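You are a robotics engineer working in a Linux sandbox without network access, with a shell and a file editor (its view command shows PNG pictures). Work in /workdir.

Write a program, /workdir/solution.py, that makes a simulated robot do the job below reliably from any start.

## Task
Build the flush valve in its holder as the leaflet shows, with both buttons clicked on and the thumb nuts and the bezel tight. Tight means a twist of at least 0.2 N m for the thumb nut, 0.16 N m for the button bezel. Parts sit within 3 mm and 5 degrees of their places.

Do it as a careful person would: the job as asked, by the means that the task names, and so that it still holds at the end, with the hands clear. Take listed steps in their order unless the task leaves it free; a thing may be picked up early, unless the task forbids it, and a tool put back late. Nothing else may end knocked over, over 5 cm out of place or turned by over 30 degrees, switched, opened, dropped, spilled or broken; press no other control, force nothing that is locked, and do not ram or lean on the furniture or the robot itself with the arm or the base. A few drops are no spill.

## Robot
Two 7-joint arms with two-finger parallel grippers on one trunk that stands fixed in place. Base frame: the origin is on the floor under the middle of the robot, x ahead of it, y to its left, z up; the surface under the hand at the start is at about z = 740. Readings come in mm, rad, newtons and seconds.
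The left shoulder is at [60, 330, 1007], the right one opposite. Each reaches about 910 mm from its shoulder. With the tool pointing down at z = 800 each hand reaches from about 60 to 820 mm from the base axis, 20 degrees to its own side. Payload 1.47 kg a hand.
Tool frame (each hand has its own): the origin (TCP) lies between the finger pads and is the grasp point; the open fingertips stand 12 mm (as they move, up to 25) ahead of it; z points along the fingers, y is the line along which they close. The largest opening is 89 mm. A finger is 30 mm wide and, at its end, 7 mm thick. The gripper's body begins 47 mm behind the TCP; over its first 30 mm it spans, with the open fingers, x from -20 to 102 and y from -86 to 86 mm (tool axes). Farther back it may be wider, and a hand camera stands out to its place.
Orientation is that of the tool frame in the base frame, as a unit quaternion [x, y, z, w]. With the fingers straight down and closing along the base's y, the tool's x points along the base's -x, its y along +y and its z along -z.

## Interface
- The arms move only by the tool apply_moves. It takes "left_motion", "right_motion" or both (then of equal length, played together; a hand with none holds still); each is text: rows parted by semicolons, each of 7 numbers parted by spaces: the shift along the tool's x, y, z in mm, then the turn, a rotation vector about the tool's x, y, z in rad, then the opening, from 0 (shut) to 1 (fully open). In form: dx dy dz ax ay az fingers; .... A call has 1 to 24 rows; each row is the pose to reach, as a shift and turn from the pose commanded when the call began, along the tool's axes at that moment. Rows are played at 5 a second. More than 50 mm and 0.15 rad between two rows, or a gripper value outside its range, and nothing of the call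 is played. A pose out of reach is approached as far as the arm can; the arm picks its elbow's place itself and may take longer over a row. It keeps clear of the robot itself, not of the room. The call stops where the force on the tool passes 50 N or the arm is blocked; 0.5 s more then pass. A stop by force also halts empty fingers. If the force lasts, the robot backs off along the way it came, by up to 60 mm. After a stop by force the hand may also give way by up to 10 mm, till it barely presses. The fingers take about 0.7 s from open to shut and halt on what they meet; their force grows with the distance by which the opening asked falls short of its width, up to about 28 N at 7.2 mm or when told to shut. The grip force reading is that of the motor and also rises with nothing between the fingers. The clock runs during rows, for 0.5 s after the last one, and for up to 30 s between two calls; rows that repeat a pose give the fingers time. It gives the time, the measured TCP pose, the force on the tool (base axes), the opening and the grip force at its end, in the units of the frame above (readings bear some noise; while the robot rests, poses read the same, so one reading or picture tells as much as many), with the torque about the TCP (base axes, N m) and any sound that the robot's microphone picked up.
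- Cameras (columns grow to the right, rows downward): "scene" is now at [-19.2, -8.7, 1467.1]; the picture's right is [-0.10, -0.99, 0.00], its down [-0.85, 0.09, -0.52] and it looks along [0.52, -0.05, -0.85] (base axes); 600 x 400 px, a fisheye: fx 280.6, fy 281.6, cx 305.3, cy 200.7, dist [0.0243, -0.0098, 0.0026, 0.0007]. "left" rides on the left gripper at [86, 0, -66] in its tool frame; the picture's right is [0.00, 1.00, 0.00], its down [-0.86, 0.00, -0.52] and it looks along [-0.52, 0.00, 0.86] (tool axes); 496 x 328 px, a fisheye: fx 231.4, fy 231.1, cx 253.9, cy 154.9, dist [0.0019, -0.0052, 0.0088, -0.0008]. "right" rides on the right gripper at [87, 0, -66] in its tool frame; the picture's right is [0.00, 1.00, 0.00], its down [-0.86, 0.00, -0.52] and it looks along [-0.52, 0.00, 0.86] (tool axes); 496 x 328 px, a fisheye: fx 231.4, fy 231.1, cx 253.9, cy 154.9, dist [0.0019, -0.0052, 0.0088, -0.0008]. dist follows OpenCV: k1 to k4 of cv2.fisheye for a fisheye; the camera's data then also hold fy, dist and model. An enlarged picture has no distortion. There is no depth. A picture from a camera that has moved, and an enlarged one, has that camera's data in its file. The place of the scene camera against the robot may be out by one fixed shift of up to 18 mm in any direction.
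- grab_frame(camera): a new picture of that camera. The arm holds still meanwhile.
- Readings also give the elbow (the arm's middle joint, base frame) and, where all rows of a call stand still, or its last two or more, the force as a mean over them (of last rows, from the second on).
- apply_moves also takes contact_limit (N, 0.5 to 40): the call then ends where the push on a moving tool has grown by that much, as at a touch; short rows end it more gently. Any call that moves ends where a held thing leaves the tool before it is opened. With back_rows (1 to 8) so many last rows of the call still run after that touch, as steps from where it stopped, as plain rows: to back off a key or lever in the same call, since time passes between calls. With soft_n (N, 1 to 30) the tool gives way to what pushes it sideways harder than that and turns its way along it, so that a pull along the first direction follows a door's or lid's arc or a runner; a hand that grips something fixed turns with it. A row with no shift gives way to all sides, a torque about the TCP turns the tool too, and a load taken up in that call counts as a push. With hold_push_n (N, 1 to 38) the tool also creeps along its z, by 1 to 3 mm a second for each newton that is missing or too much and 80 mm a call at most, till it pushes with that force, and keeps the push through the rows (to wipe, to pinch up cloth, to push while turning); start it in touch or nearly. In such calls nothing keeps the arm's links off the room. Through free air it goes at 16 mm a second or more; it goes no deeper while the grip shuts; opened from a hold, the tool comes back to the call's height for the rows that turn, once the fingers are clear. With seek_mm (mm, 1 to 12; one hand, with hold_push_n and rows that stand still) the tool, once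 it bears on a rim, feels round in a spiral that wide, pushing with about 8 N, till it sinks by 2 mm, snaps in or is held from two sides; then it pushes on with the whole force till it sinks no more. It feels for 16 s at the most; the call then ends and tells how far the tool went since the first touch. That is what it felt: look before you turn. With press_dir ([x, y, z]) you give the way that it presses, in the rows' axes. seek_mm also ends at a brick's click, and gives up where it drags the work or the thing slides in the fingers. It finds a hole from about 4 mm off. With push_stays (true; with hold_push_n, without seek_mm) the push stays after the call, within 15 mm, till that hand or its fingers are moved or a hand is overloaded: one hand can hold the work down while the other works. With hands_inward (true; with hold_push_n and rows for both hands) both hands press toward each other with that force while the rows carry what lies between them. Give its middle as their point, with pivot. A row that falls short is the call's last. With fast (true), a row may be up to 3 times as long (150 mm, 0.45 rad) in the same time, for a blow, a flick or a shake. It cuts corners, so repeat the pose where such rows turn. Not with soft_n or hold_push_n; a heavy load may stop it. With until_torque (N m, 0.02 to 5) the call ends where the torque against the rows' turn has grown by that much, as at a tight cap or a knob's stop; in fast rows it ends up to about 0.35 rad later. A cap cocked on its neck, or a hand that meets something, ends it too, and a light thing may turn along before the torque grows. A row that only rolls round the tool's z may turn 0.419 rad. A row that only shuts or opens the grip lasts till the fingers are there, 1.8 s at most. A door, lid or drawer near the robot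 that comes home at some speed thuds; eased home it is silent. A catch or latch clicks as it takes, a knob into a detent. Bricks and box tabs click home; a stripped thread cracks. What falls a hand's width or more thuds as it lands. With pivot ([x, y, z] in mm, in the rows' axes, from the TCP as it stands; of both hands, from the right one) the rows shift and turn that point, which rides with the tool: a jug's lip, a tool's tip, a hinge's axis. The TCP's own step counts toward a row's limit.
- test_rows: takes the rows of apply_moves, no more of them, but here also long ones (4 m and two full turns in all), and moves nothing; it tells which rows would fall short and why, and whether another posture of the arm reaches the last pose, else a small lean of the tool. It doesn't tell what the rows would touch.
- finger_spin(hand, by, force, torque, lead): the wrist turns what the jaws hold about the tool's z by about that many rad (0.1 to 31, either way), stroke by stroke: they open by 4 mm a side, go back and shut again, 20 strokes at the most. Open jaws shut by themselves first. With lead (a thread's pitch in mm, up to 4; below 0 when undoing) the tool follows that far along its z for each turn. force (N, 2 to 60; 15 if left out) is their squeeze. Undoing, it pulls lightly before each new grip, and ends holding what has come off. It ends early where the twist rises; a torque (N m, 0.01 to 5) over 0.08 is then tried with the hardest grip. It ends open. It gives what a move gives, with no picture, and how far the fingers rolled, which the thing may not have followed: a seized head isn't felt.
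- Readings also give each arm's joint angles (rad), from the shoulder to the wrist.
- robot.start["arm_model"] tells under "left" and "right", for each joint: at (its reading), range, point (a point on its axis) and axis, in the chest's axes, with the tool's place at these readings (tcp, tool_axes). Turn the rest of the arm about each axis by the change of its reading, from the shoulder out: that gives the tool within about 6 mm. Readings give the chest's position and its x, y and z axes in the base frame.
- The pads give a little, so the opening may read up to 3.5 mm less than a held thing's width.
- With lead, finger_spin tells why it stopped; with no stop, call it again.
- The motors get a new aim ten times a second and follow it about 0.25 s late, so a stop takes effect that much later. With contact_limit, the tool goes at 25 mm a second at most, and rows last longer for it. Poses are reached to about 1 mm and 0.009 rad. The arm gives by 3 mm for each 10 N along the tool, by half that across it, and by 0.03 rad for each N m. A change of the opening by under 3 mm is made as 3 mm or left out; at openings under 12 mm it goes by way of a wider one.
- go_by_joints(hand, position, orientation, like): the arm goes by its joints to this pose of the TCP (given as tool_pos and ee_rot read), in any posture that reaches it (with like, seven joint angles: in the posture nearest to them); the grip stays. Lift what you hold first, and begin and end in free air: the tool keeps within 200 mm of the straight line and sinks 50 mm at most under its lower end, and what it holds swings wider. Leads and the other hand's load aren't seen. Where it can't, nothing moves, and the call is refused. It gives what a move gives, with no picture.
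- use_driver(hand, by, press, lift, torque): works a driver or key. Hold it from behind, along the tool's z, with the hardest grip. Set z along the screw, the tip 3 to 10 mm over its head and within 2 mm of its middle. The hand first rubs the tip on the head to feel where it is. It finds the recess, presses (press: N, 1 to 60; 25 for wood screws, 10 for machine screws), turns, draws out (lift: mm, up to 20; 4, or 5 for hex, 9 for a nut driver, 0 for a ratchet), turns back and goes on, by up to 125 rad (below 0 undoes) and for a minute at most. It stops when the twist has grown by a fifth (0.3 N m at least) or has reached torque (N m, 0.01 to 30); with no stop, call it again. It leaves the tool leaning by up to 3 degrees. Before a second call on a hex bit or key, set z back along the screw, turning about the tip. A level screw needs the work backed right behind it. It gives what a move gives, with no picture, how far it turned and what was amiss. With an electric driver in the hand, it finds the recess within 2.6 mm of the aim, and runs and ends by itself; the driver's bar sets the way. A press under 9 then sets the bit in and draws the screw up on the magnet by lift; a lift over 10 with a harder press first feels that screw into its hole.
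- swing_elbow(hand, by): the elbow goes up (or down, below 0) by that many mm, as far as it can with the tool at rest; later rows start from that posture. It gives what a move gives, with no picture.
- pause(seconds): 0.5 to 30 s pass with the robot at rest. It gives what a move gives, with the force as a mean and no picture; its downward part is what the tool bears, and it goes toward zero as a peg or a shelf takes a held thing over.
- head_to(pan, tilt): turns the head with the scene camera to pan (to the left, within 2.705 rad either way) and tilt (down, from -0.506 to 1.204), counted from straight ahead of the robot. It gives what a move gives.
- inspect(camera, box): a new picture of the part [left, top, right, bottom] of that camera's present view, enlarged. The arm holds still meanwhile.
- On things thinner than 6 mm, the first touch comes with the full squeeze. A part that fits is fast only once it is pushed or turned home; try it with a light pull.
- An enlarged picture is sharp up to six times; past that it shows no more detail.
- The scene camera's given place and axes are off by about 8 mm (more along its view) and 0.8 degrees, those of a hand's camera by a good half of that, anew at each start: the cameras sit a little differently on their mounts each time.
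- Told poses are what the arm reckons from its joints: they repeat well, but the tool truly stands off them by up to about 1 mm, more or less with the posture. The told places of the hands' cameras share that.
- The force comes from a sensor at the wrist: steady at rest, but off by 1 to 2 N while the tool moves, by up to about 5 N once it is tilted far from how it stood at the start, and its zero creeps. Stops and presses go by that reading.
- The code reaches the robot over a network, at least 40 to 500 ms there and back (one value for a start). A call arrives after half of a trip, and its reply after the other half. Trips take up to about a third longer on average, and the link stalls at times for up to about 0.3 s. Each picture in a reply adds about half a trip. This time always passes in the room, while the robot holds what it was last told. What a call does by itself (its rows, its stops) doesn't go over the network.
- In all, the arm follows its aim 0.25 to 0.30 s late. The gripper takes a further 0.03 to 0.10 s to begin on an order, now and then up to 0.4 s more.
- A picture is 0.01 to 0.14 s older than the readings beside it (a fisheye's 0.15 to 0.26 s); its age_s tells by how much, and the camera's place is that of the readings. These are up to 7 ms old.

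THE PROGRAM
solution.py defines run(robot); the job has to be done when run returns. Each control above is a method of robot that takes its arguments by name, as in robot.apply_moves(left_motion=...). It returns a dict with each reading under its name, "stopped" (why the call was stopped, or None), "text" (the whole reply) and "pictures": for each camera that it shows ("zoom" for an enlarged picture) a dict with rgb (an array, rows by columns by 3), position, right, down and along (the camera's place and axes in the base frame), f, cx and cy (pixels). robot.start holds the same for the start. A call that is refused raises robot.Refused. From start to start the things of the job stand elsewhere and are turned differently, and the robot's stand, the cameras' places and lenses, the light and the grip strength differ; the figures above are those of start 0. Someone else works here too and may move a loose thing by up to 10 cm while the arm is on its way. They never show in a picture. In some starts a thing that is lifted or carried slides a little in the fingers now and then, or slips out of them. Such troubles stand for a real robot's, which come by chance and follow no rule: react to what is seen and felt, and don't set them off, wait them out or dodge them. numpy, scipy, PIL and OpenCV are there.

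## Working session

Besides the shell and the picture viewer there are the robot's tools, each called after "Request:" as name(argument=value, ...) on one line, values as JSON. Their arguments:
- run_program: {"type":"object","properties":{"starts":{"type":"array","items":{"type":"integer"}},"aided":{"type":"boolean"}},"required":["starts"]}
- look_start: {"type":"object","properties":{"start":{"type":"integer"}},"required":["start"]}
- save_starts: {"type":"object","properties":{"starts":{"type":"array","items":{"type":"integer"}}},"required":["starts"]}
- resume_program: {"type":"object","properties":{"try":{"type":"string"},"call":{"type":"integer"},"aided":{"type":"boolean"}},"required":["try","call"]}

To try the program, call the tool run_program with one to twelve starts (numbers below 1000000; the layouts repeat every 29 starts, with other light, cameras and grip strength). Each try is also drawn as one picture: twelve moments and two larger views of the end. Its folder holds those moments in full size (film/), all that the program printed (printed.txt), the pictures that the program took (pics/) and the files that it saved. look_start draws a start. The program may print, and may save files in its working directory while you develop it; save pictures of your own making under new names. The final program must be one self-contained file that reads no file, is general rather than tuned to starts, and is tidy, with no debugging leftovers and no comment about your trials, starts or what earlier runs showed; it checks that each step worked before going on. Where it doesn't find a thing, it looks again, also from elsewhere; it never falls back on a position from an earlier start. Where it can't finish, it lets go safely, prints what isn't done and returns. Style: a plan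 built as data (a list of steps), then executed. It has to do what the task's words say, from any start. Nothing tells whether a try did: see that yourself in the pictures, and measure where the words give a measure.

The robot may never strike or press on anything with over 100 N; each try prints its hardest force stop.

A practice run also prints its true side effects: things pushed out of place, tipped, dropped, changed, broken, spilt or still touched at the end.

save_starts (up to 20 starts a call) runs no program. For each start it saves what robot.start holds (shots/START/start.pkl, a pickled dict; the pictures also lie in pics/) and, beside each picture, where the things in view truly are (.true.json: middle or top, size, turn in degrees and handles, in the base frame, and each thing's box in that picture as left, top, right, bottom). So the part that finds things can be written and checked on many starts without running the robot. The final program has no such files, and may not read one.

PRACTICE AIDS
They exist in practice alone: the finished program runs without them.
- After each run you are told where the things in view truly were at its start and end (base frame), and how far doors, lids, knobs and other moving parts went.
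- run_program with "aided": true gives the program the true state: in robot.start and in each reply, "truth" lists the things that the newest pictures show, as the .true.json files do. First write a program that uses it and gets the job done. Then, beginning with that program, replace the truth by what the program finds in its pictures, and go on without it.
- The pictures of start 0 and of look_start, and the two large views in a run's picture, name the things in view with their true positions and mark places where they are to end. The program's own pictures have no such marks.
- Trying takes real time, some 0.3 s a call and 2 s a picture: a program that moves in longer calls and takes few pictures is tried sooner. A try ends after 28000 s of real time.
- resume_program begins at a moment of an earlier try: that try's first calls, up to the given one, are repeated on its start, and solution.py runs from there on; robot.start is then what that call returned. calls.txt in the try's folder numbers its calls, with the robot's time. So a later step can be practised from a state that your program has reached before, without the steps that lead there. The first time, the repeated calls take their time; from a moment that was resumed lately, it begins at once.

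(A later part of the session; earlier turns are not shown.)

```bash
cd /workdir && cat dev/src/10_head* dev/src/20_geom* dev/src/30_shapes* dev/src/35_gripper*
```

```text
"""Builds the flush valve in its holder, in the order of the leaflet.

Every thing is modelled as a few convex prisms. The same models serve to find things in the
pictures, to measure how a part sits in the fingers, and to choose grips that touch nothing else.
Lengths are mm and angles degrees unless a name says otherwise; poses are 4 x 4 matrices.
"""
from collections import Counter
from copy import copy
from dataclasses import dataclass, field
from functools import cached_property, lru_cache
from itertools import islice, product

import cv2
import numpy as np
from numpy.linalg import inv, norm
from scipy.spatial.transform import Rotation

TABLE = 740.0


class Trouble(Exception):
    """Something went wrong that another attempt may put right."""


class GiveUp(Exception):
    """The job cannot go on."""


# ---------------------------------------------------------------- geometry

def shift(x=0.0, y=0.0, z=0.0):
    pose = np.eye(4)
    pose[:3, 3] = x, y, z
    return pose


def turn(x=0.0, y=0.0, z=0.0):
    pose = np.eye(4)
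    pose[:3, :3] = Rotation.from_rotvec([x, y, z], degrees=True).as_matrix()
    return pose


def twist(vector):
    return shift(*vector[:3]) @ turn(*vector[3:])


def untwist(pose):
    return np.r_[pose[:3, 3], Rotation.from_matrix(pose[:3, :3]).as_rotvec(degrees=True)]


def raised(pose, by):
    return shift(z=by) @ pose


def wrap(angle):
    return (angle + 180) % 360 - 180


def attitude(pose):
    """Yaw and tilt of a pose whose y axis is level."""
    return np.degrees([np.arctan2(-pose[0, 1], pose[1, 1]), np.arctan2(-pose[2, 0], pose[2, 2])])


def carry(pose, points):
    return np.asarray(points, float) @ pose[:3, :3].T + pose[:3, 3]


def unit(vectors):
    return vectors / np.maximum(norm(vectors, axis=-1, keepdims=True), 1e-9)


def apart(a, b):
    """The level distance between two poses."""
    return norm(a[:2, 3] - b[:2, 3])


def grid(centre, half_x, half_y, step, z=TABLE):
    x, y = np.meshgrid(np.arange(-half_x, half_x + 0.1, step), np.arange(-half_y, half_y + 0.1, step))
    return np.c_[x.ravel() + centre[0], y.ravel() + centre[1], np.full(x.size, z)]


def arc(radius, x, y, start, end, count):
    angles = np.radians(np.linspace(start, end, count))
    return np.c_[x + radius * np.cos(angles), y + radius * np.sin(angles)]


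def disc(radius, x=0.0, y=0.0):
    count = 48 if radius > 8 else 24
    return arc(radius, x, y, 0, 360 - 360 / count, count)


def box(x0, x1, y0, y1):
    x0, x1, y0, y1 = min(x0, x1), max(x0, x1), min(y0, y1), max(y0, y1)
    return np.array([[x0, y0], [x1, y0], [x1, y1], [x0, y1]], float)


def slab(half_x, half_y, corner):
    x, y = half_x - corner, half_y - corner
    quarters = ((x, y, 0), (-x, y, 90), (-x, -y, 180), (x, -y, 270))
    return np.vstack([arc(corner, cx, cy, start, start + 90, 7) for cx, cy, start in quarters])


def rim(polygon, z, spacing=4.0, most=64):
    """Evenly spaced points on a level polygon, and the direction of its outline at each."""
    sides = np.roll(polygon, -1, 0) - polygon
    lengths = norm(sides, axis=1)
    ends = np.cumsum(lengths)
    count = int(np.clip(ends[-1] / spacing, 12, most))
    along = (np.arange(count) + 0.37) * ends[-1] / count
    side = np.searchsorted(ends, along)
    points = polygon[side] + sides[side] * (1 - (ends[side] - along) / lengths[side])[:, None]
    return np.c_[points, np.full(count, z)], np.c_[unit(sides[side]), np.zeros(count)]


def walls(polygon):
    """Outward normals and offsets of the sides of an anticlockwise convex polygon."""
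    normals = unit(np.roll(polygon, -1, 0) - polygon)[:, ::-1] * [1, -1]
    return normals, (normals * polygon).sum(1)


class Prism:
    """A convex polygon drawn out between two heights."""

    def __init__(self, polygon, low, high):
        self.polygon, self.low, self.high = polygon, low, high
        self.normals, self.offsets = walls(polygon)
        self.corners = np.vstack([np.c_[polygon, np.full(len(polygon), z)] for z in (low, high)])

    @cached_property
    def rims(self):
        return [rim(self.polygon, self.low), rim(self.polygon, self.high)]

    def skin(self, spacing):
        """Points spread over the prism's surface."""
        heights = np.linspace(self.low, self.high, int((self.high - self.low) / spacing) + 2)
        outline = rim(self.polygon, 0, spacing, 200)[0][:, :2]
        if len(self.polygon) == 4:
            outline = np.vstack([outline, self.polygon])
        face = grid(self.polygon.mean(0), *np.ptp(self.polygon, axis=0) / 2, spacing)[:, :2]
        face = face[(face @ self.normals.T < self.offsets - 1).all(1)]
        return np.vstack([np.c_[flat, np.full(len(flat), z)] for flat, levels in
                          ((outline, heights), (face, (self.low, self.high))) for z in levels])

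    def edges(self, eye):
        """Both rims, and the upright lines that are sharp or that bound the prism as seen from the eye."""
        facing = self.normals @ eye[:2] > self.offsets
        sharp = (self.normals * np.roll(self.normals, 1, 0)).sum(1) < 0.7
        count = int(np.clip((self.high - self.low) / 4, 1, 16))
        heights = self.low + (np.arange(count) + 0.5) * (self.high - self.low) / count
        upright = np.tile([0.0, 0.0, 1.0], (count, 1))
        return self.rims + [(np.c_[np.tile(corner, (count, 1)), heights], upright)
                            for corner in self.polygon[sharp | (facing != np.roll(facing, 1))]]

    def hides(self, points, eye, grown):
        """Whether the way from each point to the eye passes through the prism."""
        ways = eye - points
        room = np.c_[self.offsets - points[:, :2] @ self.normals.T,
                     self.high - points[:, 2], points[:, 2] - self.low] + grown
        rate = np.c_[ways[:, :2] @ self.normals.T, ways[:, 2], -ways[:, 2]]
        rate[np.abs(rate) < 1e-9] = 1e-9
        crossing = room / rate
        enters = np.where(rate < 0, crossing, 0).max(1)
        leaves = np.where(rate > 0, crossing, 1).min(1)
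        return enters < leaves


@dataclass(frozen=True)
class Hold:
    """How the fingers handle a part; heights count from its underside."""
    width: float
    low: float             # how far down they reach to grip it
    straddle: float = 0.0  # their opening for pushing it down
    floor: float = 0.0     # the top of a flange beneath them
    x: float = 0.0
    y: float = 0.0
    sided: bool = False    # whether it can only be gripped along its axes


@dataclass(eq=False)
class Shape:
    """Prisms, and further outlines that show on them (marks).

    `rests` gives, for each tilt in which the thing can rest, points that then show its colour.
    `period` is the turn after which it looks the same again, or zero if it is round.
    `telltale` is a detail that shows which way round it is.
    """
    name: str
    prisms: list
    marks: list = field(default_factory=list)
    colour: str = ''
    rests: dict = field(default_factory=dict)
    period: float = 0.0
    hold: Hold = None
    telltale: 'Shape' = None

    @cached_property
    def corners(self):
        return np.vstack([prism.corners for prism in self.prisms])

    @cached_property
    def skin(self):
        return np.vstack([prism.skin(7) for prism in self.prisms])

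    @cached_property
    def height(self):
        return self.corners[:, 2].max()

    def rest_near(self, tilt):
        return min(self.rests, key=lambda rest: abs(wrap(rest - tilt)))

    def resting(self, yaw, tilt):
        """The pose in which it rests on the plane z = 0, its middle over the origin."""
        pose = turn(z=yaw) @ turn(y=tilt) @ shift(z=-self.height / 2)
        return raised(pose, -carry(pose, self.corners)[:, 2].min())


class Body:
    """A shape at a pose."""

    def __init__(self, shape, pose):
        self.shape, self.pose, self.rating = shape, pose, 0.0

    @property
    def origin(self):
        return self.pose[:3, 3]

    @cached_property
    def corners(self):
        return carry(self.pose, self.shape.corners)

    @property
    def middle(self):
        return carry(self.pose, [0, 0, self.shape.height / 2])

    @cached_property
    def bounds(self):
        return self.corners.min(0), self.corners.max(0)

    @cached_property
    def ball(self):
        centre = sum(self.bounds) / 2
        return centre, norm(self.corners - centre, axis=1).max()

    def moved(self, pose):
        return Body(self.shape, pose)

    def edges(self, eye, others=()):
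        """The points of the body's edges that the eye sees, and the edges' directions there."""
        own_eye = carry(inv(self.pose), eye)
        lines = self.shape.marks + [line for prism in self.shape.prisms for line in prism.edges(own_eye)]
        points = carry(self.pose, np.vstack([line[0] for line in lines]))
        directions = np.vstack([line[1] for line in lines]) @ self.pose[:3, :3].T
        seen = ~self.hides(points + 1.2 * unit(eye - points), eye, -0.15)
        for other in others:
            seen[seen] = ~other.hides(points[seen], eye, -0.15)
        return points[seen], directions[seen]

    def hides(self, points, eye, grown=0.0):
        hidden = np.zeros(len(points), bool)
        centre, radius = self.ball
        near = norm(np.cross(unit(points - eye), centre - eye), axis=1) < radius + 1
        if near.any():
            back = inv(self.pose)
            own_points, own_eye = carry(back, points[near]), carry(back, eye)
            hidden[near] = np.any([prism.hides(own_points, own_eye, grown) for prism in self.shape.prisms], 0)
        return hidden

    @cached_property
    def footprints(self):
        """For each prism, the walls of its outline from above, and its top."""
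        result = []
        for prism in self.shape.prisms:
            corners = carry(self.pose, prism.corners)
            hull = cv2.convexHull(np.float32(corners[:, :2].round(2)))[:, 0].astype(float)
            result.append((*walls(hull), corners[:, 2].max()))
        return result

    def clearance(self, points, enough=30.0):
        """The least distance from the points to the body or the space beneath it."""
        low, high = self.bounds[0] - enough, self.bounds[1] + enough
        points = points[(points[:, :2] > low[:2]).all(1) & (points < high).all(1)]
        for normals, offsets, top in self.footprints if len(points) else ():
            beside = (points[:, :2] @ normals.T - offsets).max(1)
            enough = min(enough, np.maximum(beside, points[:, 2] - top).min())
        return enough


def clearance(points, bodies, enough=30.0):
    """The least distance from the points to any of the bodies, up to `enough`."""
    points = points[points[:, 2] < max((body.bounds[1][2] for body in bodies), default=0) + enough]
    if not len(points):
        return enough
    low, high = points.min(0) - enough, points.max(0) + enough
    for body in bodies:
        if (body.bounds[1] > low).all() and (body.bounds[0][:2] < high[:2]).all():
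            enough = body.clearance(points, enough)
    return enough


# ---------------------------------------------------------------- the things

def ring_spots(radius, z):
    return rim(disc(radius), z, most=12)[0]


def axis_spots(low, high):
    return np.c_[np.zeros((8, 2)), np.linspace(low, high, 8)]


def ring(name, colour, outer, bore, height, low):
    return Shape(name, [Prism(disc(outer), 0, height)], [rim(disc(bore), height - 0.7)], colour,
                 {0: ring_spots((outer + bore) / 2, height)}, hold=Hold(2 * outer, low, 2 * bore + 2))


def button(name, flat, dots):
    """The origin is the socket, x points away from the flat side."""
    half = np.degrees(np.arccos((12 - flat) / 21))
    outline = arc(21, -12, 0, -half, half, 25)
    dots = [rim(disc(2.4, 0, y), 24) for y in dots]
    rests = {0: rim(0.6 * outline + 0.4 * outline.mean(0), 24, most=12)[0],
             90: np.array([[-flat, y, z] for y in (-15, -5, 5, 15) for z in (5, 10, 15)])}
    telltale = Shape('groove and dots', [Prism(box(-flat - 0.1, -flat, -18, 18), 19.2, 19.8)], dots)
    return Shape(name, [Prism(outline, 0, 24)], [rim(outline, 19.5), rim(disc(4), 0), *dots], 'chrome', rests, 360,
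                 Hold(np.ptp(outline[:, 1]), 12, x=max(-flat + 1, -10), sided=True), telltale)


VALVE_Y, COLUMN_Y, ROD_Y, SLOT_Y = 5.0, 67.0, 12.0, 24.0
ENDS = (1, -1)

BLOCK = Shape('holder',
              [Prism(slab(56, 105, 6), 0, 27.7)]
              + [Prism(disc(5, x, y), 28.5, 37) for end in ENDS
                 for x, y in ((39.8, 55 * end), (-39.8, 55 * end), (0, 88.8 * end))],
              [rim(disc(3.5, 44 * side, 93 * end), 28.6) for side in ENDS for end in ENDS])
SEAT = Shape('valve seat', [Prism(disc(27.6, 0, VALVE_Y), 36, 41.3), Prism(disc(5.1, 0, VALVE_Y), 42, 87.7)],
             [rim(disc(22.1, 0, VALVE_Y), 41)])
BASE = Shape('valve base',
             [Prism(slab(34, 83, 14), 28, 35.6), *SEAT.prisms]
             + [Prism(disc(radius, 0, COLUMN_Y * end), low, high) for end in ENDS
                for radius, low, high in ((4.85, 36, 146), (4.0, 146, 160))], SEAT.marks)
HOLDER = Shape('holder', BLOCK.prisms + BASE.prisms, BLOCK.marks + BASE.marks, 'wood',
               {0: rim(slab(49, 99, 12), 28, most=20)[0]}, 180)
RACK = Shape('rod rack', [Prism(slab(16, 45, 4), 0, 18)], [], 'wood', {0: rim(slab(11, 39, 4), 18, most=12)[0]}, 180)

SEAL = Shape('valve seal', [Prism(disc(28.4), 0, 4), Prism(disc(9.7), 4, 16)], [rim(disc(5.6), 15.3)],
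             'red', {0: ring_spots(21, 4)}, hold=Hold(20, 6, 13, floor=4))
TUBE = Shape('overflow tube', [Prism(disc(26), 0.6, 6), Prism(disc(14), 6, 98)], [rim(disc(10.55), 97.3)],
             'white', {0: np.vstack([ring_spots(20, 6), ring_spots(12, 97)[::2]]), 97.4: axis_spots(10, 90)},
             hold=Hold(28, 78))
LARGE_FLOAT = ring('large float', 'blue', 26.7, 14.8, 26, 13)
SMALL_FLOAT = ring('small float', 'green', 22.7, 14.8, 22, 8)
COLLAR = ring('float collar', 'yellow', 18.85, 14.75, 15, 3)
NUT = ring('thumb nut', 'blue', 12.7, 4.45, 15, 3)
SPACER = Shape('column spacer', [Prism(disc(13), 0, 4), Prism(disc(8.8), 4, 96), Prism(disc(13), 96, 100)],
               [rim(disc(6.2), 100)], 'black', {0: axis_spots(4, 96), 90: axis_spots(4, 96)}, hold=Hold(26, 86, 14))
BRIDGE = Shape('valve bridge', [Prism(slab(25, 82, 16), 0, 9), Prism(disc(23.9, 0, VALVE_Y), 9, 31)],
               [rim(disc(radius, 0, y), z) for end in ENDS
                for radius, y, z in ((5.6, COLUMN_Y * end, 8.4), (4.35, VALVE_Y + ROD_Y * end, 30.4))],
               'white', {0: rim(slab(17, 76, 12), 9, most=16)[0]}, 360, Hold(48, 13, floor=9, y=VALVE_Y))
ROD = Shape('push rod', [Prism(disc(4), 1, 37), Prism(disc(3), 0, 38)], [], 'orange',
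            {0: axis_spots(19, 37), 90: axis_spots(3, 35)}, hold=Hold(8, 24))
LARGE_BUTTON = button('large flush button', 13.7, (4, -4))
SMALL_BUTTON = button('small flush button', 7.7, (0,))
BEZEL = Shape('button bezel', [Prism(disc(28), 0, 12), Prism(disc(28.2), 12, 33)], [rim(disc(22.6), 32.4)],
              'chrome', {0: ring_spots(25.3, 33)}, hold=Hold(56.5, 17, 47))

# Things of one family may be taken for each other. The plainest to recognise come first.
FAMILIES = ((BRIDGE,), (SEAL,), (COLLAR,), (SMALL_FLOAT,), (LARGE_FLOAT, NUT), (RACK,), (ROD,), (TUBE,), (SPACER,),
            (BEZEL, LARGE_BUTTON, SMALL_BUTTON))

def tip_of(opening):
    """How far the fingertips stand ahead of the tool's origin."""
    return np.sqrt(55 ** 2 - (opening / 2 - 8.9) ** 2) - 30


def fingertips(tool, opening):
    """The height of the fingertips' lowest corner."""
    return carry(tool, [[x, 0, tip_of(opening)] for x in (-15, 15)])[:, 2].min()


@lru_cache(maxsize=None)
def fingers(opening):
    """Both fingers with their links, in the tool's frame."""
    tip, pad = tip_of(opening), opening / 2
    elbow_y, elbow_z = 53.4 + 0.35 * opening, tip - 71 - 0.12 * opening
    prisms = []
    for side in ENDS:
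        prisms += [Prism(box(-15, 15, side * pad, side * (pad + 7)), tip - 10, tip),
                   Prism(box(-15, 15, side * pad, side * (pad + 14)), tip - 40, tip - 10),
                   Prism(box(-14, 14, side * (pad + 2), side * (pad + 22)), tip - 55, tip - 38)]
        for share in (0.33, 0.67, 1.0):
            y, z = pad + 17 + share * (elbow_y - pad - 17), tip - 38 + share * (elbow_z + 46 - tip)
            prisms.append(Prism(box(-9, 9, side * (y - 20), side * y), z - 22, z))
    return Shape('fingers', prisms)


WRIST = Shape('wrist',
              [Prism(box(-20, 20, -50, 50), -75, -47), Prism(box(-28, 28, -50, 50), -110, -75),
               Prism(box(-37, 37, -52, 52), -185, -110), Prism(disc(48)[::4], -290, -185),
               Prism(box(-55, -28, -15, 15), -123, -87), Prism(box(74, 108, -13, 13), -101, -66),
               Prism(box(55, 80, -6, 6), -115, -84), Prism(box(28, 55, -6, 6), -135, -102)])


@lru_cache(maxsize=None)
def hand_skin(opening):
    """Points on the whole hand, thinned out where they are far from the fingertips."""
    points = np.vstack([fingers(opening).skin, WRIST.skin])
    cell = np.where(points[:, 2:] < -140, 14, np.where(points[:, 2:] < -25, 6, 1))
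    return points[np.unique(np.c_[points // cell, cell], axis=0, return_index=True)[1]]
```

```bash
cd /workdir && cat dev/src/40_vision.py dev/src/50_arm.py
```

```text
# ---------------------------------------------------------------- seeing

# Ranges of redness, blueness and lightness (logarithmic), each measured against the table top.
COLOURS = {
    'table': ((-0.08, 0.08), (-0.1, 0.1), (-1.0, 0.6)),
    'red': ((0.7, 2.0), (-0.9, -0.15), (-1.5, 0.5)),
    'orange': ((0.45, 1.5), (-2.5, -0.5), (-1.5, 0.7)),
    'wood': ((0.3, 0.85), (-1.0, -0.25), (-0.8, 0.8)),
    'yellow': ((0.15, 0.6), (-2.5, -0.42), (-0.8, 0.9)),
    'green': ((-0.6, -0.09), (-0.8, -0.08), (-0.8, 0.6)),
    'blue': ((-0.8, 0.05), (0.3, 1.5), (-1.0, 0.7)),
    'white': ((0.08, 0.34), (-0.18, 0.25), (-0.3, 2.0)),
    'black': ((-0.12, 0.4), (-0.2, 0.3), (-3.0, -0.3)),
    'chrome': ((0.07, 0.6), (-0.4, 0.9), (-1.3, 2.0)),
}
FAR = 1e5
REACHES = (4, 2.5, 1.5, 1.0, 0.7)
SWELL = 0.15


def camera_pose(picture):
    pose = shift(*picture['position'])
    pose[:3, :3] = Rotation.from_matrix(np.c_[picture['right'], picture['down'], picture['along']]).as_matrix()
    return pose


def mosaic(pictures):
    """Joins enlarged pictures that one camera took from one pose."""
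    focal = max(picture['f'] for picture in pictures)
    spans = np.array([[(np.array(corner) - (picture['cx'], picture['cy'])) / picture['f'] * focal
                       for corner in ((0, 0), picture['rgb'].shape[1::-1])] for picture in pictures])
    first = spans[:, 0].min(0)
    size = tuple(int(n) for n in spans[:, 1].max(0) - first)
    total, weight = np.zeros((*size[::-1], 3), np.float32), np.full(size[::-1], 1e-6, np.float32)
    for picture, span in zip(pictures, spans):
        warp = np.c_[np.eye(2) * focal / picture['f'], span[0] - first]
        inner = np.pad(np.ones(np.array(picture['rgb'].shape[:2]) - 4, np.uint8), 2)
        share = cv2.warpAffine(cv2.distanceTransform(inner, cv2.DIST_L1, 3), warp, size)
        total += cv2.warpAffine(picture['rgb'], warp, size, flags=cv2.INTER_CUBIC) * share[..., None]
        weight += share
    return dict(pictures[0], rgb=np.uint8(total / weight[..., None] + 0.5), f=focal, cx=-first[0], cy=-first[1])


class View:
    """An undistorted picture with its camera's pose; `screens` are bodies known to stand in the way."""

    def __init__(self, picture, error=np.eye(4), screens=()):
        self.rgb, self.focal = picture['rgb'], picture['f']
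        self.centre = np.array([picture['cx'], picture['cy']])
        self.size = np.array(self.rgb.shape[1::-1])
        self.told = camera_pose(picture)
        self.camera = self.told @ error
        self.screens = list(screens)
        self.image = cv2.GaussianBlur(np.float32(self.rgb), (0, 0), 0.8)
        self.flows, self.masks = {}, {}

    @property
    def eye(self):
        return self.camera[:3, 3]

    def project(self, points):
        seen = (points - self.eye) @ self.camera[:3, :3]
        return self.centre + self.focal * seen[..., :2] / np.maximum(seen[..., 2:], 1.0)

    def scale(self, point):
        """Pixels to a millimetre at a point."""
        return self.focal / max((point - self.eye) @ self.camera[:3, 2], 1.0)

    def inside(self, pixels, border=3):
        within = np.abs(pixels - (self.size - 1) / 2) <= (self.size - 1) / 2 - border
        return within[..., 0] & within[..., 1]

    def sample(self, layer, pixels):
        column, row = (np.clip(pixels[..., k] + 0.5, 0, self.size[k] - 1).astype(int) for k in (0, 1))
        return layer[row, column]

    def across(self, points, directions):
        """The pixels of points on edges, and the unit normals of those edges in the picture."""
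        pixels = self.project(points)
        return pixels, unit(self.project(points + 0.05 * directions) - pixels)[..., ::-1] * [1, -1]

    @cached_property
    def tints(self):
        light = np.log(self.image + 4)
        red, green, blue = np.moveaxis(light, -1, 0)
        tints = np.dstack([red - green, blue - (red + green) / 2, light.mean(-1)])
        some = tints[::3, ::3].reshape(-1, 3)
        some = some[(some[:, 0] < -0.04) & (some[:, 1] < 0.05) & (some[:, 2] > 3.3)]
        return tints - (np.median(some, 0) if len(some) > 100 else np.array([-0.14, -0.17, 4.7]))

    def coloured(self, colour):
        if colour not in self.masks:
            self.masks[colour] = cv2.inRange(self.tints, *np.transpose(COLOURS[colour])) > 0
        return self.masks[colour]

    def outreach(self, bodies=()):
        """For each pixel, the level distance up to which the bodies leave the view free."""
        patches = []
        for body in (*self.screens, *bodies):
            for prism in body.shape.prisms:
                corners = carry(body.pose, prism.corners)
                distance = 0.0 if body in self.screens else norm((corners - self.eye)[:, :2], axis=1).min()
                patches.append((distance, np.int32(np.rint(np.clip(self.project(corners), -1e4, 1e4)))))
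        free = np.full(self.size[::-1], FAR, np.float32)
        for distance, pixels in sorted(patches, key=lambda patch: -patch[0]):
            cv2.fillConvexPoly(free, cv2.convexHull(pixels), distance)
        return cv2.erode(free, np.ones((3, 3)))

    def shows(self, points, pixels, free):
        distances = np.hypot(points[..., 0] - self.eye[0], points[..., 1] - self.eye[1])
        return self.inside(pixels) & (self.sample(free, pixels) > distances)

    @cached_property
    def grain(self):
        """The usual colour step between neighbouring pixels where there is no edge."""
        return max(float(np.median(norm(self.image[::4, 1:] - self.image[::4, :-1], axis=-1))), 0.6)

    def flow(self, blur):
        """The direction of nearby edges, as cosine and sine of twice their normal's angle."""
        if blur not in self.flows:
            dx, dy = (cv2.Sobel(self.image, -1, *order) / 8 for order in ((1, 0), (0, 1)))
            xx, yy, xy = (cv2.GaussianBlur((a * b).sum(-1), (0, 0), blur) for a, b in ((dx, dx), (dy, dy), (dx, dy)))
            self.flows[blur] = np.dstack([xx - yy, 2 * xy]) / (xx + yy + (2.5 * self.grain) ** 2)[..., None]
        return self.flows[blur]

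    def match(self, body, others, reach):
        """Looks for the body's edges within `reach` of where they should show.

        Gives the edge points, the way in which each is seen to lie off, by how much, and how clearly.
        """
        points, directions = body.edges(self.eye, [*self.screens, *others])
        pixels, normals = self.across(points, directions)
        keep = self.inside(pixels)
        points, pixels, normals = points[keep], pixels[keep], normals[keep]
        if not len(points):
            return points, points, np.zeros(0), np.zeros(0)
        span = max(reach * self.scale(body.ball[0]), 1.5)
        offsets = np.arange(-np.ceil(span) - 1, np.ceil(span) + 1.1, 0.5)
        line = pixels[:, None] + offsets[:, None] * normals[:, None]
        along = (normals[:, ::-1] * [1, -1])[:, None]
        profile = sum(cv2.remap(self.image, np.float32(line + k * along), None, cv2.INTER_CUBIC,
                                borderMode=cv2.BORDER_REPLICATE) for k in (-1.5, 0, 1.5)) / 3
        steps, offsets = norm(profile[:, 2:] - profile[:, :-2], axis=-1), offsets[1:-1]
        peaks = np.zeros(steps.shape, bool)
        peaks[:, 1:-1] = (steps[:, 1:-1] >= steps[:, :-2]) & (steps[:, 1:-1] > steps[:, 2:])
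        best = np.argmax(peaks * steps * np.exp(-(offsets / span) ** 2), 1).clip(1, len(offsets) - 2)
        each = np.arange(len(best))
        before, at, after = (steps[each, best + k] for k in (-1, 0, 1))
        found = offsets[best] + 0.25 * np.clip((before - after) / np.minimum(before - 2 * at + after, -1e-6), -2, 2)
        clear = peaks[each, best] * np.clip(at / self.grain / 3 - 0.6, 0, 1)
        seen = (points - self.eye) @ self.camera[:3, :3]
        ways = np.c_[normals, -(normals * seen[:, :2]).sum(1) / seen[:, 2]] @ self.camera[:3, :3].T
        return points, ways, found * seen[:, 2] / self.focal, clear

    def support(self, body, others=()):
        """The share of the body's visible edges that the picture bears out."""
        points, _, misses, clear = self.match(body, others, 0.8)
        close = np.abs(misses) < max(0.6, 1.0 / self.scale(body.ball[0]))
        return float((clear * close).sum() / max(len(points), 12))


def levers(points, ways, frame):
    """How far each point moves along its way for a small twist about a frame."""
    axes = frame[:3, :3]
    return np.c_[ways @ axes, np.radians(np.cross(points - frame[:3, 3], ways) @ axes)]


def trust(misses, clear, reach):
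    """Weights that discount stray edges, and allow for neighbouring points erring together."""
    weights = clear / (1 + (3 * misses / reach) ** 2)
    return weights / 0.12 ** 2 * min(1.0, 25 / max(len(misses), 1))


def improve(guess, slack, terms):
    """One Gauss-Newton step; `slack` tells how far each unknown may stray from zero."""
    normal = np.diag(1 / np.maximum(slack, 1e-4) ** 2)
    pull = -normal @ guess
    for jacobian, misses, weights in terms:
        normal = normal + jacobian.T @ (jacobian * weights[:, None])
        pull = pull + jacobian.T @ (misses * weights)
    return guess + np.linalg.solve(normal, pull)


def fit(view, body, slack, others=(), frame=None, reaches=REACHES):
    """Moves a body, by a twist about the frame, until its edges lie on those of the picture.

    A seventh unknown lets blur and shadow swell its outline, which would otherwise pass for nearness.
    """
    frame = shift(*body.origin) if frame is None else frame
    guess, fitted = np.zeros(7), body
    for reach in reaches:
        points, ways, misses, clear = view.match(fitted, others, reach)
        outward = np.sign(((points - fitted.ball[0]) * ways).sum(1))
        jacobian, stepped = np.c_[levers(points, ways, frame), outward], guess
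        for _ in range(3):
            left = misses - jacobian @ (stepped - guess)
            stepped = improve(stepped, np.r_[slack, SWELL], [(jacobian, left, trust(left, clear, reach))])
        guess = stepped
        fitted = body.moved(frame @ twist(guess[:6]) @ inv(frame) @ body.pose)
    return fitted


def calibrate(views, holder, holder_slack, camera_slack):
    """Finds how a camera truly sits on its mount from its views of the holder; corrects the views."""
    slack = np.r_[camera_slack, holder_slack, np.tile([0.3, 0.3, 0.3, 0.05, 0.05, 0.05], len(views))]
    guess, fitted = np.zeros(len(slack)), holder
    for view in views:
        view.camera = view.told
    # Each view is first fitted alone, since the told camera may be off by more than the edges' spacing.
    cameras = []
    for view in views:
        rough = find(view, HOLDER, grid(holder.origin, 45, 45, 3), attitudes=[attitude(holder.pose)], least=0.0)
        if not rough:
            raise Trouble('the holder does not show where it should')
        alone = fit(view, rough[0], (9, 9, 9, 2, 2, 2), reaches=(6, 5, 4, 3, 2, 1.5, 1))
        cameras.append(holder.pose @ inv(alone.pose) @ view.told)
    matches = []
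    for view, camera in zip(views, cameras):
        view.camera = camera
        matches.append(view.match(holder, (), 0.8))
        if view.support(holder) < 0.4:
            raise Trouble('the holder does not look as it should')
    for _ in range(6):
        fitted, terms = holder.pose @ twist(guess[6:12]), []
        for k, (view, camera, (points, ways, misses, clear)) in enumerate(zip(views, cameras, matches)):
            own = slice(12 + 6 * k, 18 + 6 * k)
            view.camera = view.told @ twist(guess[:6]) @ twist(guess[own])
            expected = carry(camera @ inv(view.camera) @ fitted @ inv(holder.pose), points)
            jacobian = np.zeros((len(points), len(guess)))
            jacobian[:, :6] = jacobian[:, own] = -levers(points, ways, camera)
            jacobian[:, 6:12] = levers(points, ways, holder.pose)
            terms.append((jacobian, misses - ((expected - points) * ways).sum(1), trust(misses, clear, 0.8)))
        guess = improve(guess, slack, terms)
    return twist(guess[:6]), holder.moved(holder.pose @ twist(guess[6:12]))


def attitudes_of(shape, fallen=False):
    """The yaws and tilts in which to look for a thing; a round one is taken to stand unless it has fallen."""
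    step = 360 / np.ceil(max(24, 0.5 * np.ptp(shape.corners, axis=0).max()))
    return [(yaw, tilt) for tilt in shape.rests if shape.period or bool(tilt) == fallen
            for yaw in (np.arange(0, shape.period or 360, step) if shape.period or tilt else [0])]


def find(view, shape, places, others=(), count=1, attitudes=None, least=0.42):
    """Looks for up to `count` things of one shape that rest on the places."""
    free = view.outreach([other for other in others if not nested(shape, other.shape)])
    coloured = view.coloured(shape.colour)
    places = near_colour(view, coloured & (free == FAR), shape, places)
    tried = []
    for yaw, tilt in attitudes_of(shape) if attitudes is None else attitudes:
        tilt = shape.rest_near(tilt)
        resting = shape.resting(yaw, tilt)
        share = colour_share(view, coloured, free, places[:, None] + carry(resting, shape.rests[tilt]))
        enough = share > np.clip(share.max(initial=0) - 0.2, 0.3, 0.6)
        likely, share = places[enough], share[enough]
        cells = np.unique(likely[:, :2] // 60, axis=0, return_inverse=True)[1].ravel()
        for cell in range(cells.max(initial=-1) + 1):
            group = likely[cells == cell]
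            scores = edge_scores(view, Body(shape, shift(*group.mean(0)) @ resting), group - group.mean(0), free)
            scores *= share[cells == cell]
            tried.append((scores.max(), tilt, Body(shape, shift(*group[scores.argmax()]) @ resting)))
    rated, seeds = [], []
    for score, tilt, body in sorted(tried, key=lambda entry: -entry[0]):
        if score > 0.15 and len(seeds) < 2 * count + 6 and not any(alike(body, seed) for seed in seeds):
            seeds.append(body)
            body = fit(view, body, (6, 6, 0, 0, 0, 12 if shape.period or tilt else 0), others)
            body.rating = rate(view, body, others, free)
            rated.append(body)
    found = []
    for body in sorted(rated, key=lambda body: -merit(view, body, others)):
        if body.rating > least and len(found) < count and not any(overlap(body, other) for other in [*found, *others]):
            found.append(body)
    return found


def rate(view, body, others, free=None):
    """How well the picture bears out a body, by its edges and its colour."""
    spots = carry(body.pose, body.shape.rests[body.shape.rest_near(attitude(body.pose)[1])])
    share = colour_share(view, view.coloured(body.shape.colour), view.outreach() if free is None else free, spots[None])
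    return view.support(body, others) * min(1.0, 0.35 + share[0])


def merit(view, body, others):
    """Its rating, raised where the details show that tell which way round it is."""
    telltale = body.shape.telltale
    return body.rating * (1 + 0.4 * view.support(Body(telltale, body.pose), [body, *others]) if telltale else 1)


def follow(view, body, tool, others):
    """Finds how a part sits in the fingers, also after it has slid or swung between them."""
    frame = tool @ shift(z=18)
    slack = (2, 0.6, 1.5, 0.7, 2.5, 2.5 if body.shape.period else 0.3)
    best = fit(view, body, slack, others, frame, REACHES[1:])
    best.rating = view.support(best, others)
    if best.rating < 0.85:
        free = view.outreach()
        offsets = grid((0, 0), 12, 15, 1.5)[:, :2] @ tool[:3, [0, 2]].T
        for swing in range(-24, 25, 4):
            swung = body.moved(frame @ turn(y=swing) @ inv(frame) @ body.pose)
            offset = shift(*offsets[edge_scores(view, swung, offsets, free).argmax()])
            rival = fit(view, swung.moved(offset @ swung.pose), slack, others, offset @ frame, REACHES[1:])
            rival.rating = view.support(rival, others)
            if rival.rating > best.rating + 0.06:
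                best = rival
    return best


def find_on_guide(view, expected, others, stops, highest):
    """Finds a part that can only stand higher or lower than expected, most likely by one of the `stops`."""
    aside = unit(np.cross(expected.origin - view.eye, [0, 0, 1]))
    slack = (0.8, 0.8, 2, 0.5, 0.5, 3 if expected.shape.period else 0)
    tried = []
    for height, offset in (*product(set(stops), (0, -2, 2)), *product(np.arange(min(stops) + 4, highest + 3, 4), [0])):
        body = fit(view, expected.moved(shift(*offset * aside[:2], height) @ expected.pose), slack, others,
                   reaches=REACHES[1:])
        body.rating = rate(view, body, others) - 0.06 * (height not in stops) - 0.01 * abs(offset)
        tried.append(body)
    return max(tried, key=lambda body: body.rating)


def in_plain_view(view, body, others):
    return (view.inside(view.project(body.corners)).all()
            and len(body.edges(view.eye, [*view.screens, *others])[0]) > 0.8 * len(body.edges(view.eye)[0]))


def on_bare_top(view, body, others):
    """Whether the table top shows all about a thing, as it doesn't about look-alikes on the floor or the leaflet."""
    about = ring_spots(body.ball[1] + 4, TABLE) + [*body.ball[0][:2], 0]
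    pixels = view.project(about)
    shown = view.shows(about, pixels, view.outreach([*others, body]))
    return (shown & ~view.sample(view.coloured('table'), pixels)).sum() < 3


def near_colour(view, coloured, shape, places):
    """Those of the places that show in the picture and have enough of the colour about them."""
    middles = places + [0, 0, min(shape.height / 2, 25)]
    pixels = view.project(middles)
    half = 0.7 * np.ptp(shape.corners, axis=0).max() * view.focal / norm(middles - view.eye, axis=1)
    (left, top), (right, bottom) = (np.clip(pixels + side * half[:, None], 0, view.size).astype(int).T
                                    for side in (-1, 1))
    sums = cv2.integral(np.uint8(coloured))
    amount = sums[bottom, right] - sums[top, right] - sums[bottom, left] + sums[top, left]
    return places[view.inside(pixels, -20) & (amount > 0.08 * half ** 2)]


def colour_share(view, coloured, free, spots):
    """For each row of spots, the share that has the right colour; zero where too few of them show."""
    pixels = view.project(spots)
    shown = view.shows(spots, pixels, free)
    count = shown.sum(1)
    return (view.sample(coloured, pixels) & shown).sum(1) / np.maximum(count, 1) * (count >= 0.5 * spots.shape[1])


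def edge_scores(view, body, offsets, free):
    """How well the picture's edges run along the body's own when it is moved by each offset."""
    points, directions = body.edges(view.eye)
    every = len(points) // 60 + 1
    normals = view.across(points[::every], directions[::every])[1]
    points = points[::every] + offsets[:, None]
    pixels = view.project(points)
    flow = view.sample(view.flow(round(float(np.clip(1.2 * view.scale(body.origin), 1, 6)))), pixels)
    agree = flow[..., 0] * (normals[:, 0] ** 2 - normals[:, 1] ** 2) + flow[..., 1] * 2 * normals.prod(-1)
    shown = view.shows(points, pixels, free)
    return (agree * shown).sum(1) / np.maximum(shown.sum(1), 0.7 * shown.shape[1])


def alike(a, b):
    return norm(a.middle - b.middle) < 9 and (a.pose[:3, :3] * b.pose[:3, :3]).sum() > 2.8


def nested(a, b):
    return {a, b} == {ROD, RACK}


def overlap(a, b):
    return not nested(a.shape, b.shape) and min(a.clearance(b.ball[0][None]), b.clearance(a.ball[0][None]),
                                                a.clearance(b.corners) + 4, b.clearance(a.corners) + 4) < 0



# ---------------------------------------------------------------- the arms

WIDEST = 88.7
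SPARE = 6.0
DOWN = turn(x=180)


def tool_pose(point, heading, tilt=0.0):
    """The hand's camera is on the side of the heading; with a tilt, the fingers point that way too."""
    return shift(*point) @ turn(z=heading) @ turn(y=-tilt) @ DOWN


def heading_of(pose):
    _, _, z, w = Rotation.from_matrix((pose @ DOWN)[:3, :3]).as_quat()
    return 2 * np.degrees(np.arctan2(z, w))


def tilt_of(pose):
    return np.degrees(np.arctan2(pose[2, 0], -pose[2, 2]))


class Link:
    """Calls the robot, and keeps its newest readings and what it has heard."""

    def __init__(self, robot):
        self.robot, self.readings, self.sounds = robot, robot.start, []

    def call(self, control, **arguments):
        try:
            reply = getattr(self.robot, control)(**arguments)
        except self.robot.Refused as refusal:
            raise Trouble(f'{control} was refused: {refusal}') from refusal
        if 'left_tool_pos' in reply:
            self.readings = reply
        self.sounds += [line for line in reply['text'].splitlines() if line.startswith('heard')]
        return reply


class Arm:
    def __init__(self, link, side):
        self.link, self.side, self.sign = link, side, 1 if side == 'left' else -1
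        self.shoulder = np.array([60.0, 330.0 * self.sign, 1007.0])
        self.lens = link.readings['pictures'][side]
        self.mount = inv(self.pose) @ camera_pose(self.lens)
        self.camera_error = np.eye(4)
        self.aim = self.pose  # the pose that the motors were told last
        self.asked = WIDEST
        self.load = None    # the part in the fingers, as a body in the tool's frame
        self.gripped = 0.0  # its width between them
        home = np.array([300.0, 400.0 * self.sign, 1100.0])
        self.home = tool_pose(home, self.bearing(home))

    @property
    def pose(self):
        pose = shift(*self.link.readings[self.side + '_tool_pos'])
        pose[:3, :3] = Rotation.from_quat(self.link.readings[self.side + '_ee_rot']).as_matrix()
        return pose

    @property
    def opening(self):
        return self.link.readings[self.side + '_grip_width']

    @property
    def held(self):
        return self.load.moved(self.pose @ self.load.pose)

    def bearing(self, point):
        return np.degrees(np.arctan2(point[1] - self.shoulder[1], point[0] - self.shoulder[0]))

    def winding(self, pose):
        """How far the wrist is turned from its middle."""
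        return wrap(heading_of(pose) - self.bearing(pose[:3, 3]))

    def spare(self, pose):
        """By how much the arm could be shorter and still reach the pose."""
        way = self.shoulder - (pose[:3, 3] - 246.8 * pose[:3, 2])
        along = way @ pose[:3, 2]
        return 648.8 - np.hypot(along, norm(way - along * pose[:3, 2]) - 76)

    def drawn_in(self, pose):
        """The pose, brought as much nearer to the shoulder as it takes to reach it."""
        inward = shift(*3 * unit(self.shoulder[:2] - pose[:2, 3]))
        for _ in range(60):
            if self.spare(pose) > SPARE:
                break
            pose = inward @ pose
        return pose

    def skin(self, pose, opening):
        """Points on the hand and on the underside of the forearm."""
        wrist = pose[:3, 3] - 246.8 * pose[:3, 2]
        along = unit(self.shoulder - wrist)
        beside = unit(np.cross(along, [0, 0, 1]))
        forearm = [wrist + np.arange(0, 320, 12)[:, None] * along + side * beside - [0, 0, under]
                   for side, under in ((-45, 25), (-22, 45), (0, 50), (22, 45), (45, 25))]
        return np.vstack([carry(pose, hand_skin(round(opening))), *forearm])

    def way(self, goals, step=40.0, turn_step=7.0, start=None):
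        """Poses at short steps from here through the goals; the wrist turns by way of its middle."""
        def spelled(pose, heading):
            return np.r_[pose[:3, 3], heading, untwist(turn(z=-heading) @ pose @ DOWN)[3:5]]

        start = self.pose if start is None else start
        joint = self.sign * np.degrees(self.link.readings[self.side + '_joint angles'][6])
        joint *= abs(wrap(heading_of(start) - heading_of(self.pose))) < 1
        last = spelled(start, self.bearing(start[:3, 3]) + joint + wrap(self.winding(start) - joint))
        poses = []
        for goal in goals:
            change = wrap(heading_of(goal) - last[3])
            heading = last[3] + change if abs(change) < 10 else self.bearing(goal[:3, 3]) + self.winding(goal)
            aim = spelled(goal, heading)
            count = int(max(norm(aim[:3] - last[:3]) / step, norm(aim[3:] - last[3:]) / turn_step)) + 1
            for x, y, z, heading, roll, pitch in np.linspace(last, aim, count + 1)[1:]:
                poses.append(shift(x, y, z) @ turn(z=heading) @ turn(roll, pitch) @ DOWN)
            last = aim
        return poses

    def rows(self, poses):
        back, rows = inv(self.aim), []
        for pose in poses:
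            step = untwist(back @ pose)
            rows.append(' '.join(f'{value:.4f}' for value in (*step[:3], *np.radians(step[3:]), self.asked / WIDEST)))
        return {self.side + '_motion': '; '.join(rows)}

    def fault(self, goals):
        """What the robot has against the way through the goals, if anything."""
        poses = self.way(goals, step=300, turn_step=45)
        verdict = self.link.call('test_rows', **self.rows(poses))['text'] if len(poses) <= 24 else 'would fall short'
        return verdict if 'fall short' in verdict else ''

    def play(self, poses, **options):
        """Goes through the poses; returns False if something stopped it."""
        for first in range(0, len(poses), 22):
            batch = poses[first:first + 22]
            reply = self.link.call('apply_moves', **self.rows(batch), **options)
            # The joints stick a little, so after a short free move the reading corrects the aim only in part.
            miss = untwist(inv(batch[-1]) @ self.pose)
            short = norm(batch[-1][:3, 3] - self.aim[:3, 3]) < 45 and norm(miss) < 1.6
            self.aim = batch[-1] @ twist(0.35 * miss) if short else self.pose
            if self.load and self.opening < self.gripped - 4.5:
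                name, self.load = self.load.shape.name, None
                raise Trouble(f'the {name} has slipped out of the fingers')
            if reply['stopped']:
                return False
        return True

    def go(self, *goals, step=40.0):
        for _ in range(2):
            if not self.play(self.way(goals, step)):
                raise Trouble(f'the {self.side} arm was stopped on its way')
            goals = goals[-1:]
            miss = untwist(inv(self.pose) @ goals[0])
            if norm(miss[:3]) < 6 and norm(miss[3:]) < 2.5:
                return
        raise Trouble(f'the {self.side} arm fell short of a pose')

    def feel(self, goal, force=6.0, step=2.5):
        """Goes slowly to the goal; returns False if it touched something first."""
        return self.play(self.way([goal], step), contact_limit=force)

    def press(self, force, rows=12, **options):
        self.play([self.aim] * rows, hold_push_n=force, **options)

    def seek(self, force):
        """Feels round for the way down."""
        self.press(force, rows=3, seek_mm=3, press_dir=(-self.pose[2, :3]).tolist())

    def shove(self, force):
        """Pushes along the fingers until nothing gives any more."""
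        for _ in range(5):
            before = self.pose[2, 3]
            self.press(force, soft_n=2)
            if before - self.pose[2, 3] < 0.7:
                break
        self.ease()

    def ease(self):
        """Takes the push off the tool, so that it doesn't spring on when the fingers open."""
        self.press(1, rows=16, soft_n=2)

    def spin(self, lead, torque):
        """Screws what is between the fingers down by up to two turns; True if it stood the torque."""
        reply = self.link.call('finger_spin', hand=self.side, by=12.6, lead=lead, torque=torque)
        self.aim, self.asked = self.pose, self.opening
        return 'torque asked' in (reply['stopped'] or '')

    def jaws(self, opening):
        self.asked = float(np.clip(opening, 0, WIDEST))
        self.play([self.aim])

    def view(self, point, radius):
        """An enlarged picture of what lies about a point."""
        self.link.call('pause', seconds=0.5)
        seen = carry(inv(self.pose @ self.mount), point)
        focal, centre = self.lens['f'], np.array([self.lens['cx'], self.lens['cy']])
        pixel = centre + focal * np.arctan2(norm(seen[:2]), seen[2]) * unit(seen[:2])
        size, half = np.array(self.lens['rgb'].shape[1::-1]), focal * np.arctan(radius / norm(seen))
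        first, last = np.clip(pixel - half, 0, size), np.clip(pixel + half, 0, size)
        if (last - first < 20).any():
            raise Trouble(f'the {self.side} camera does not see the place')
        picture = self.link.call('inspect', camera=self.side, box=np.r_[first, last].tolist())['pictures']['zoom']
        return View(picture, self.camera_error, [Body(fingers(round(self.opening)), self.pose)])
```

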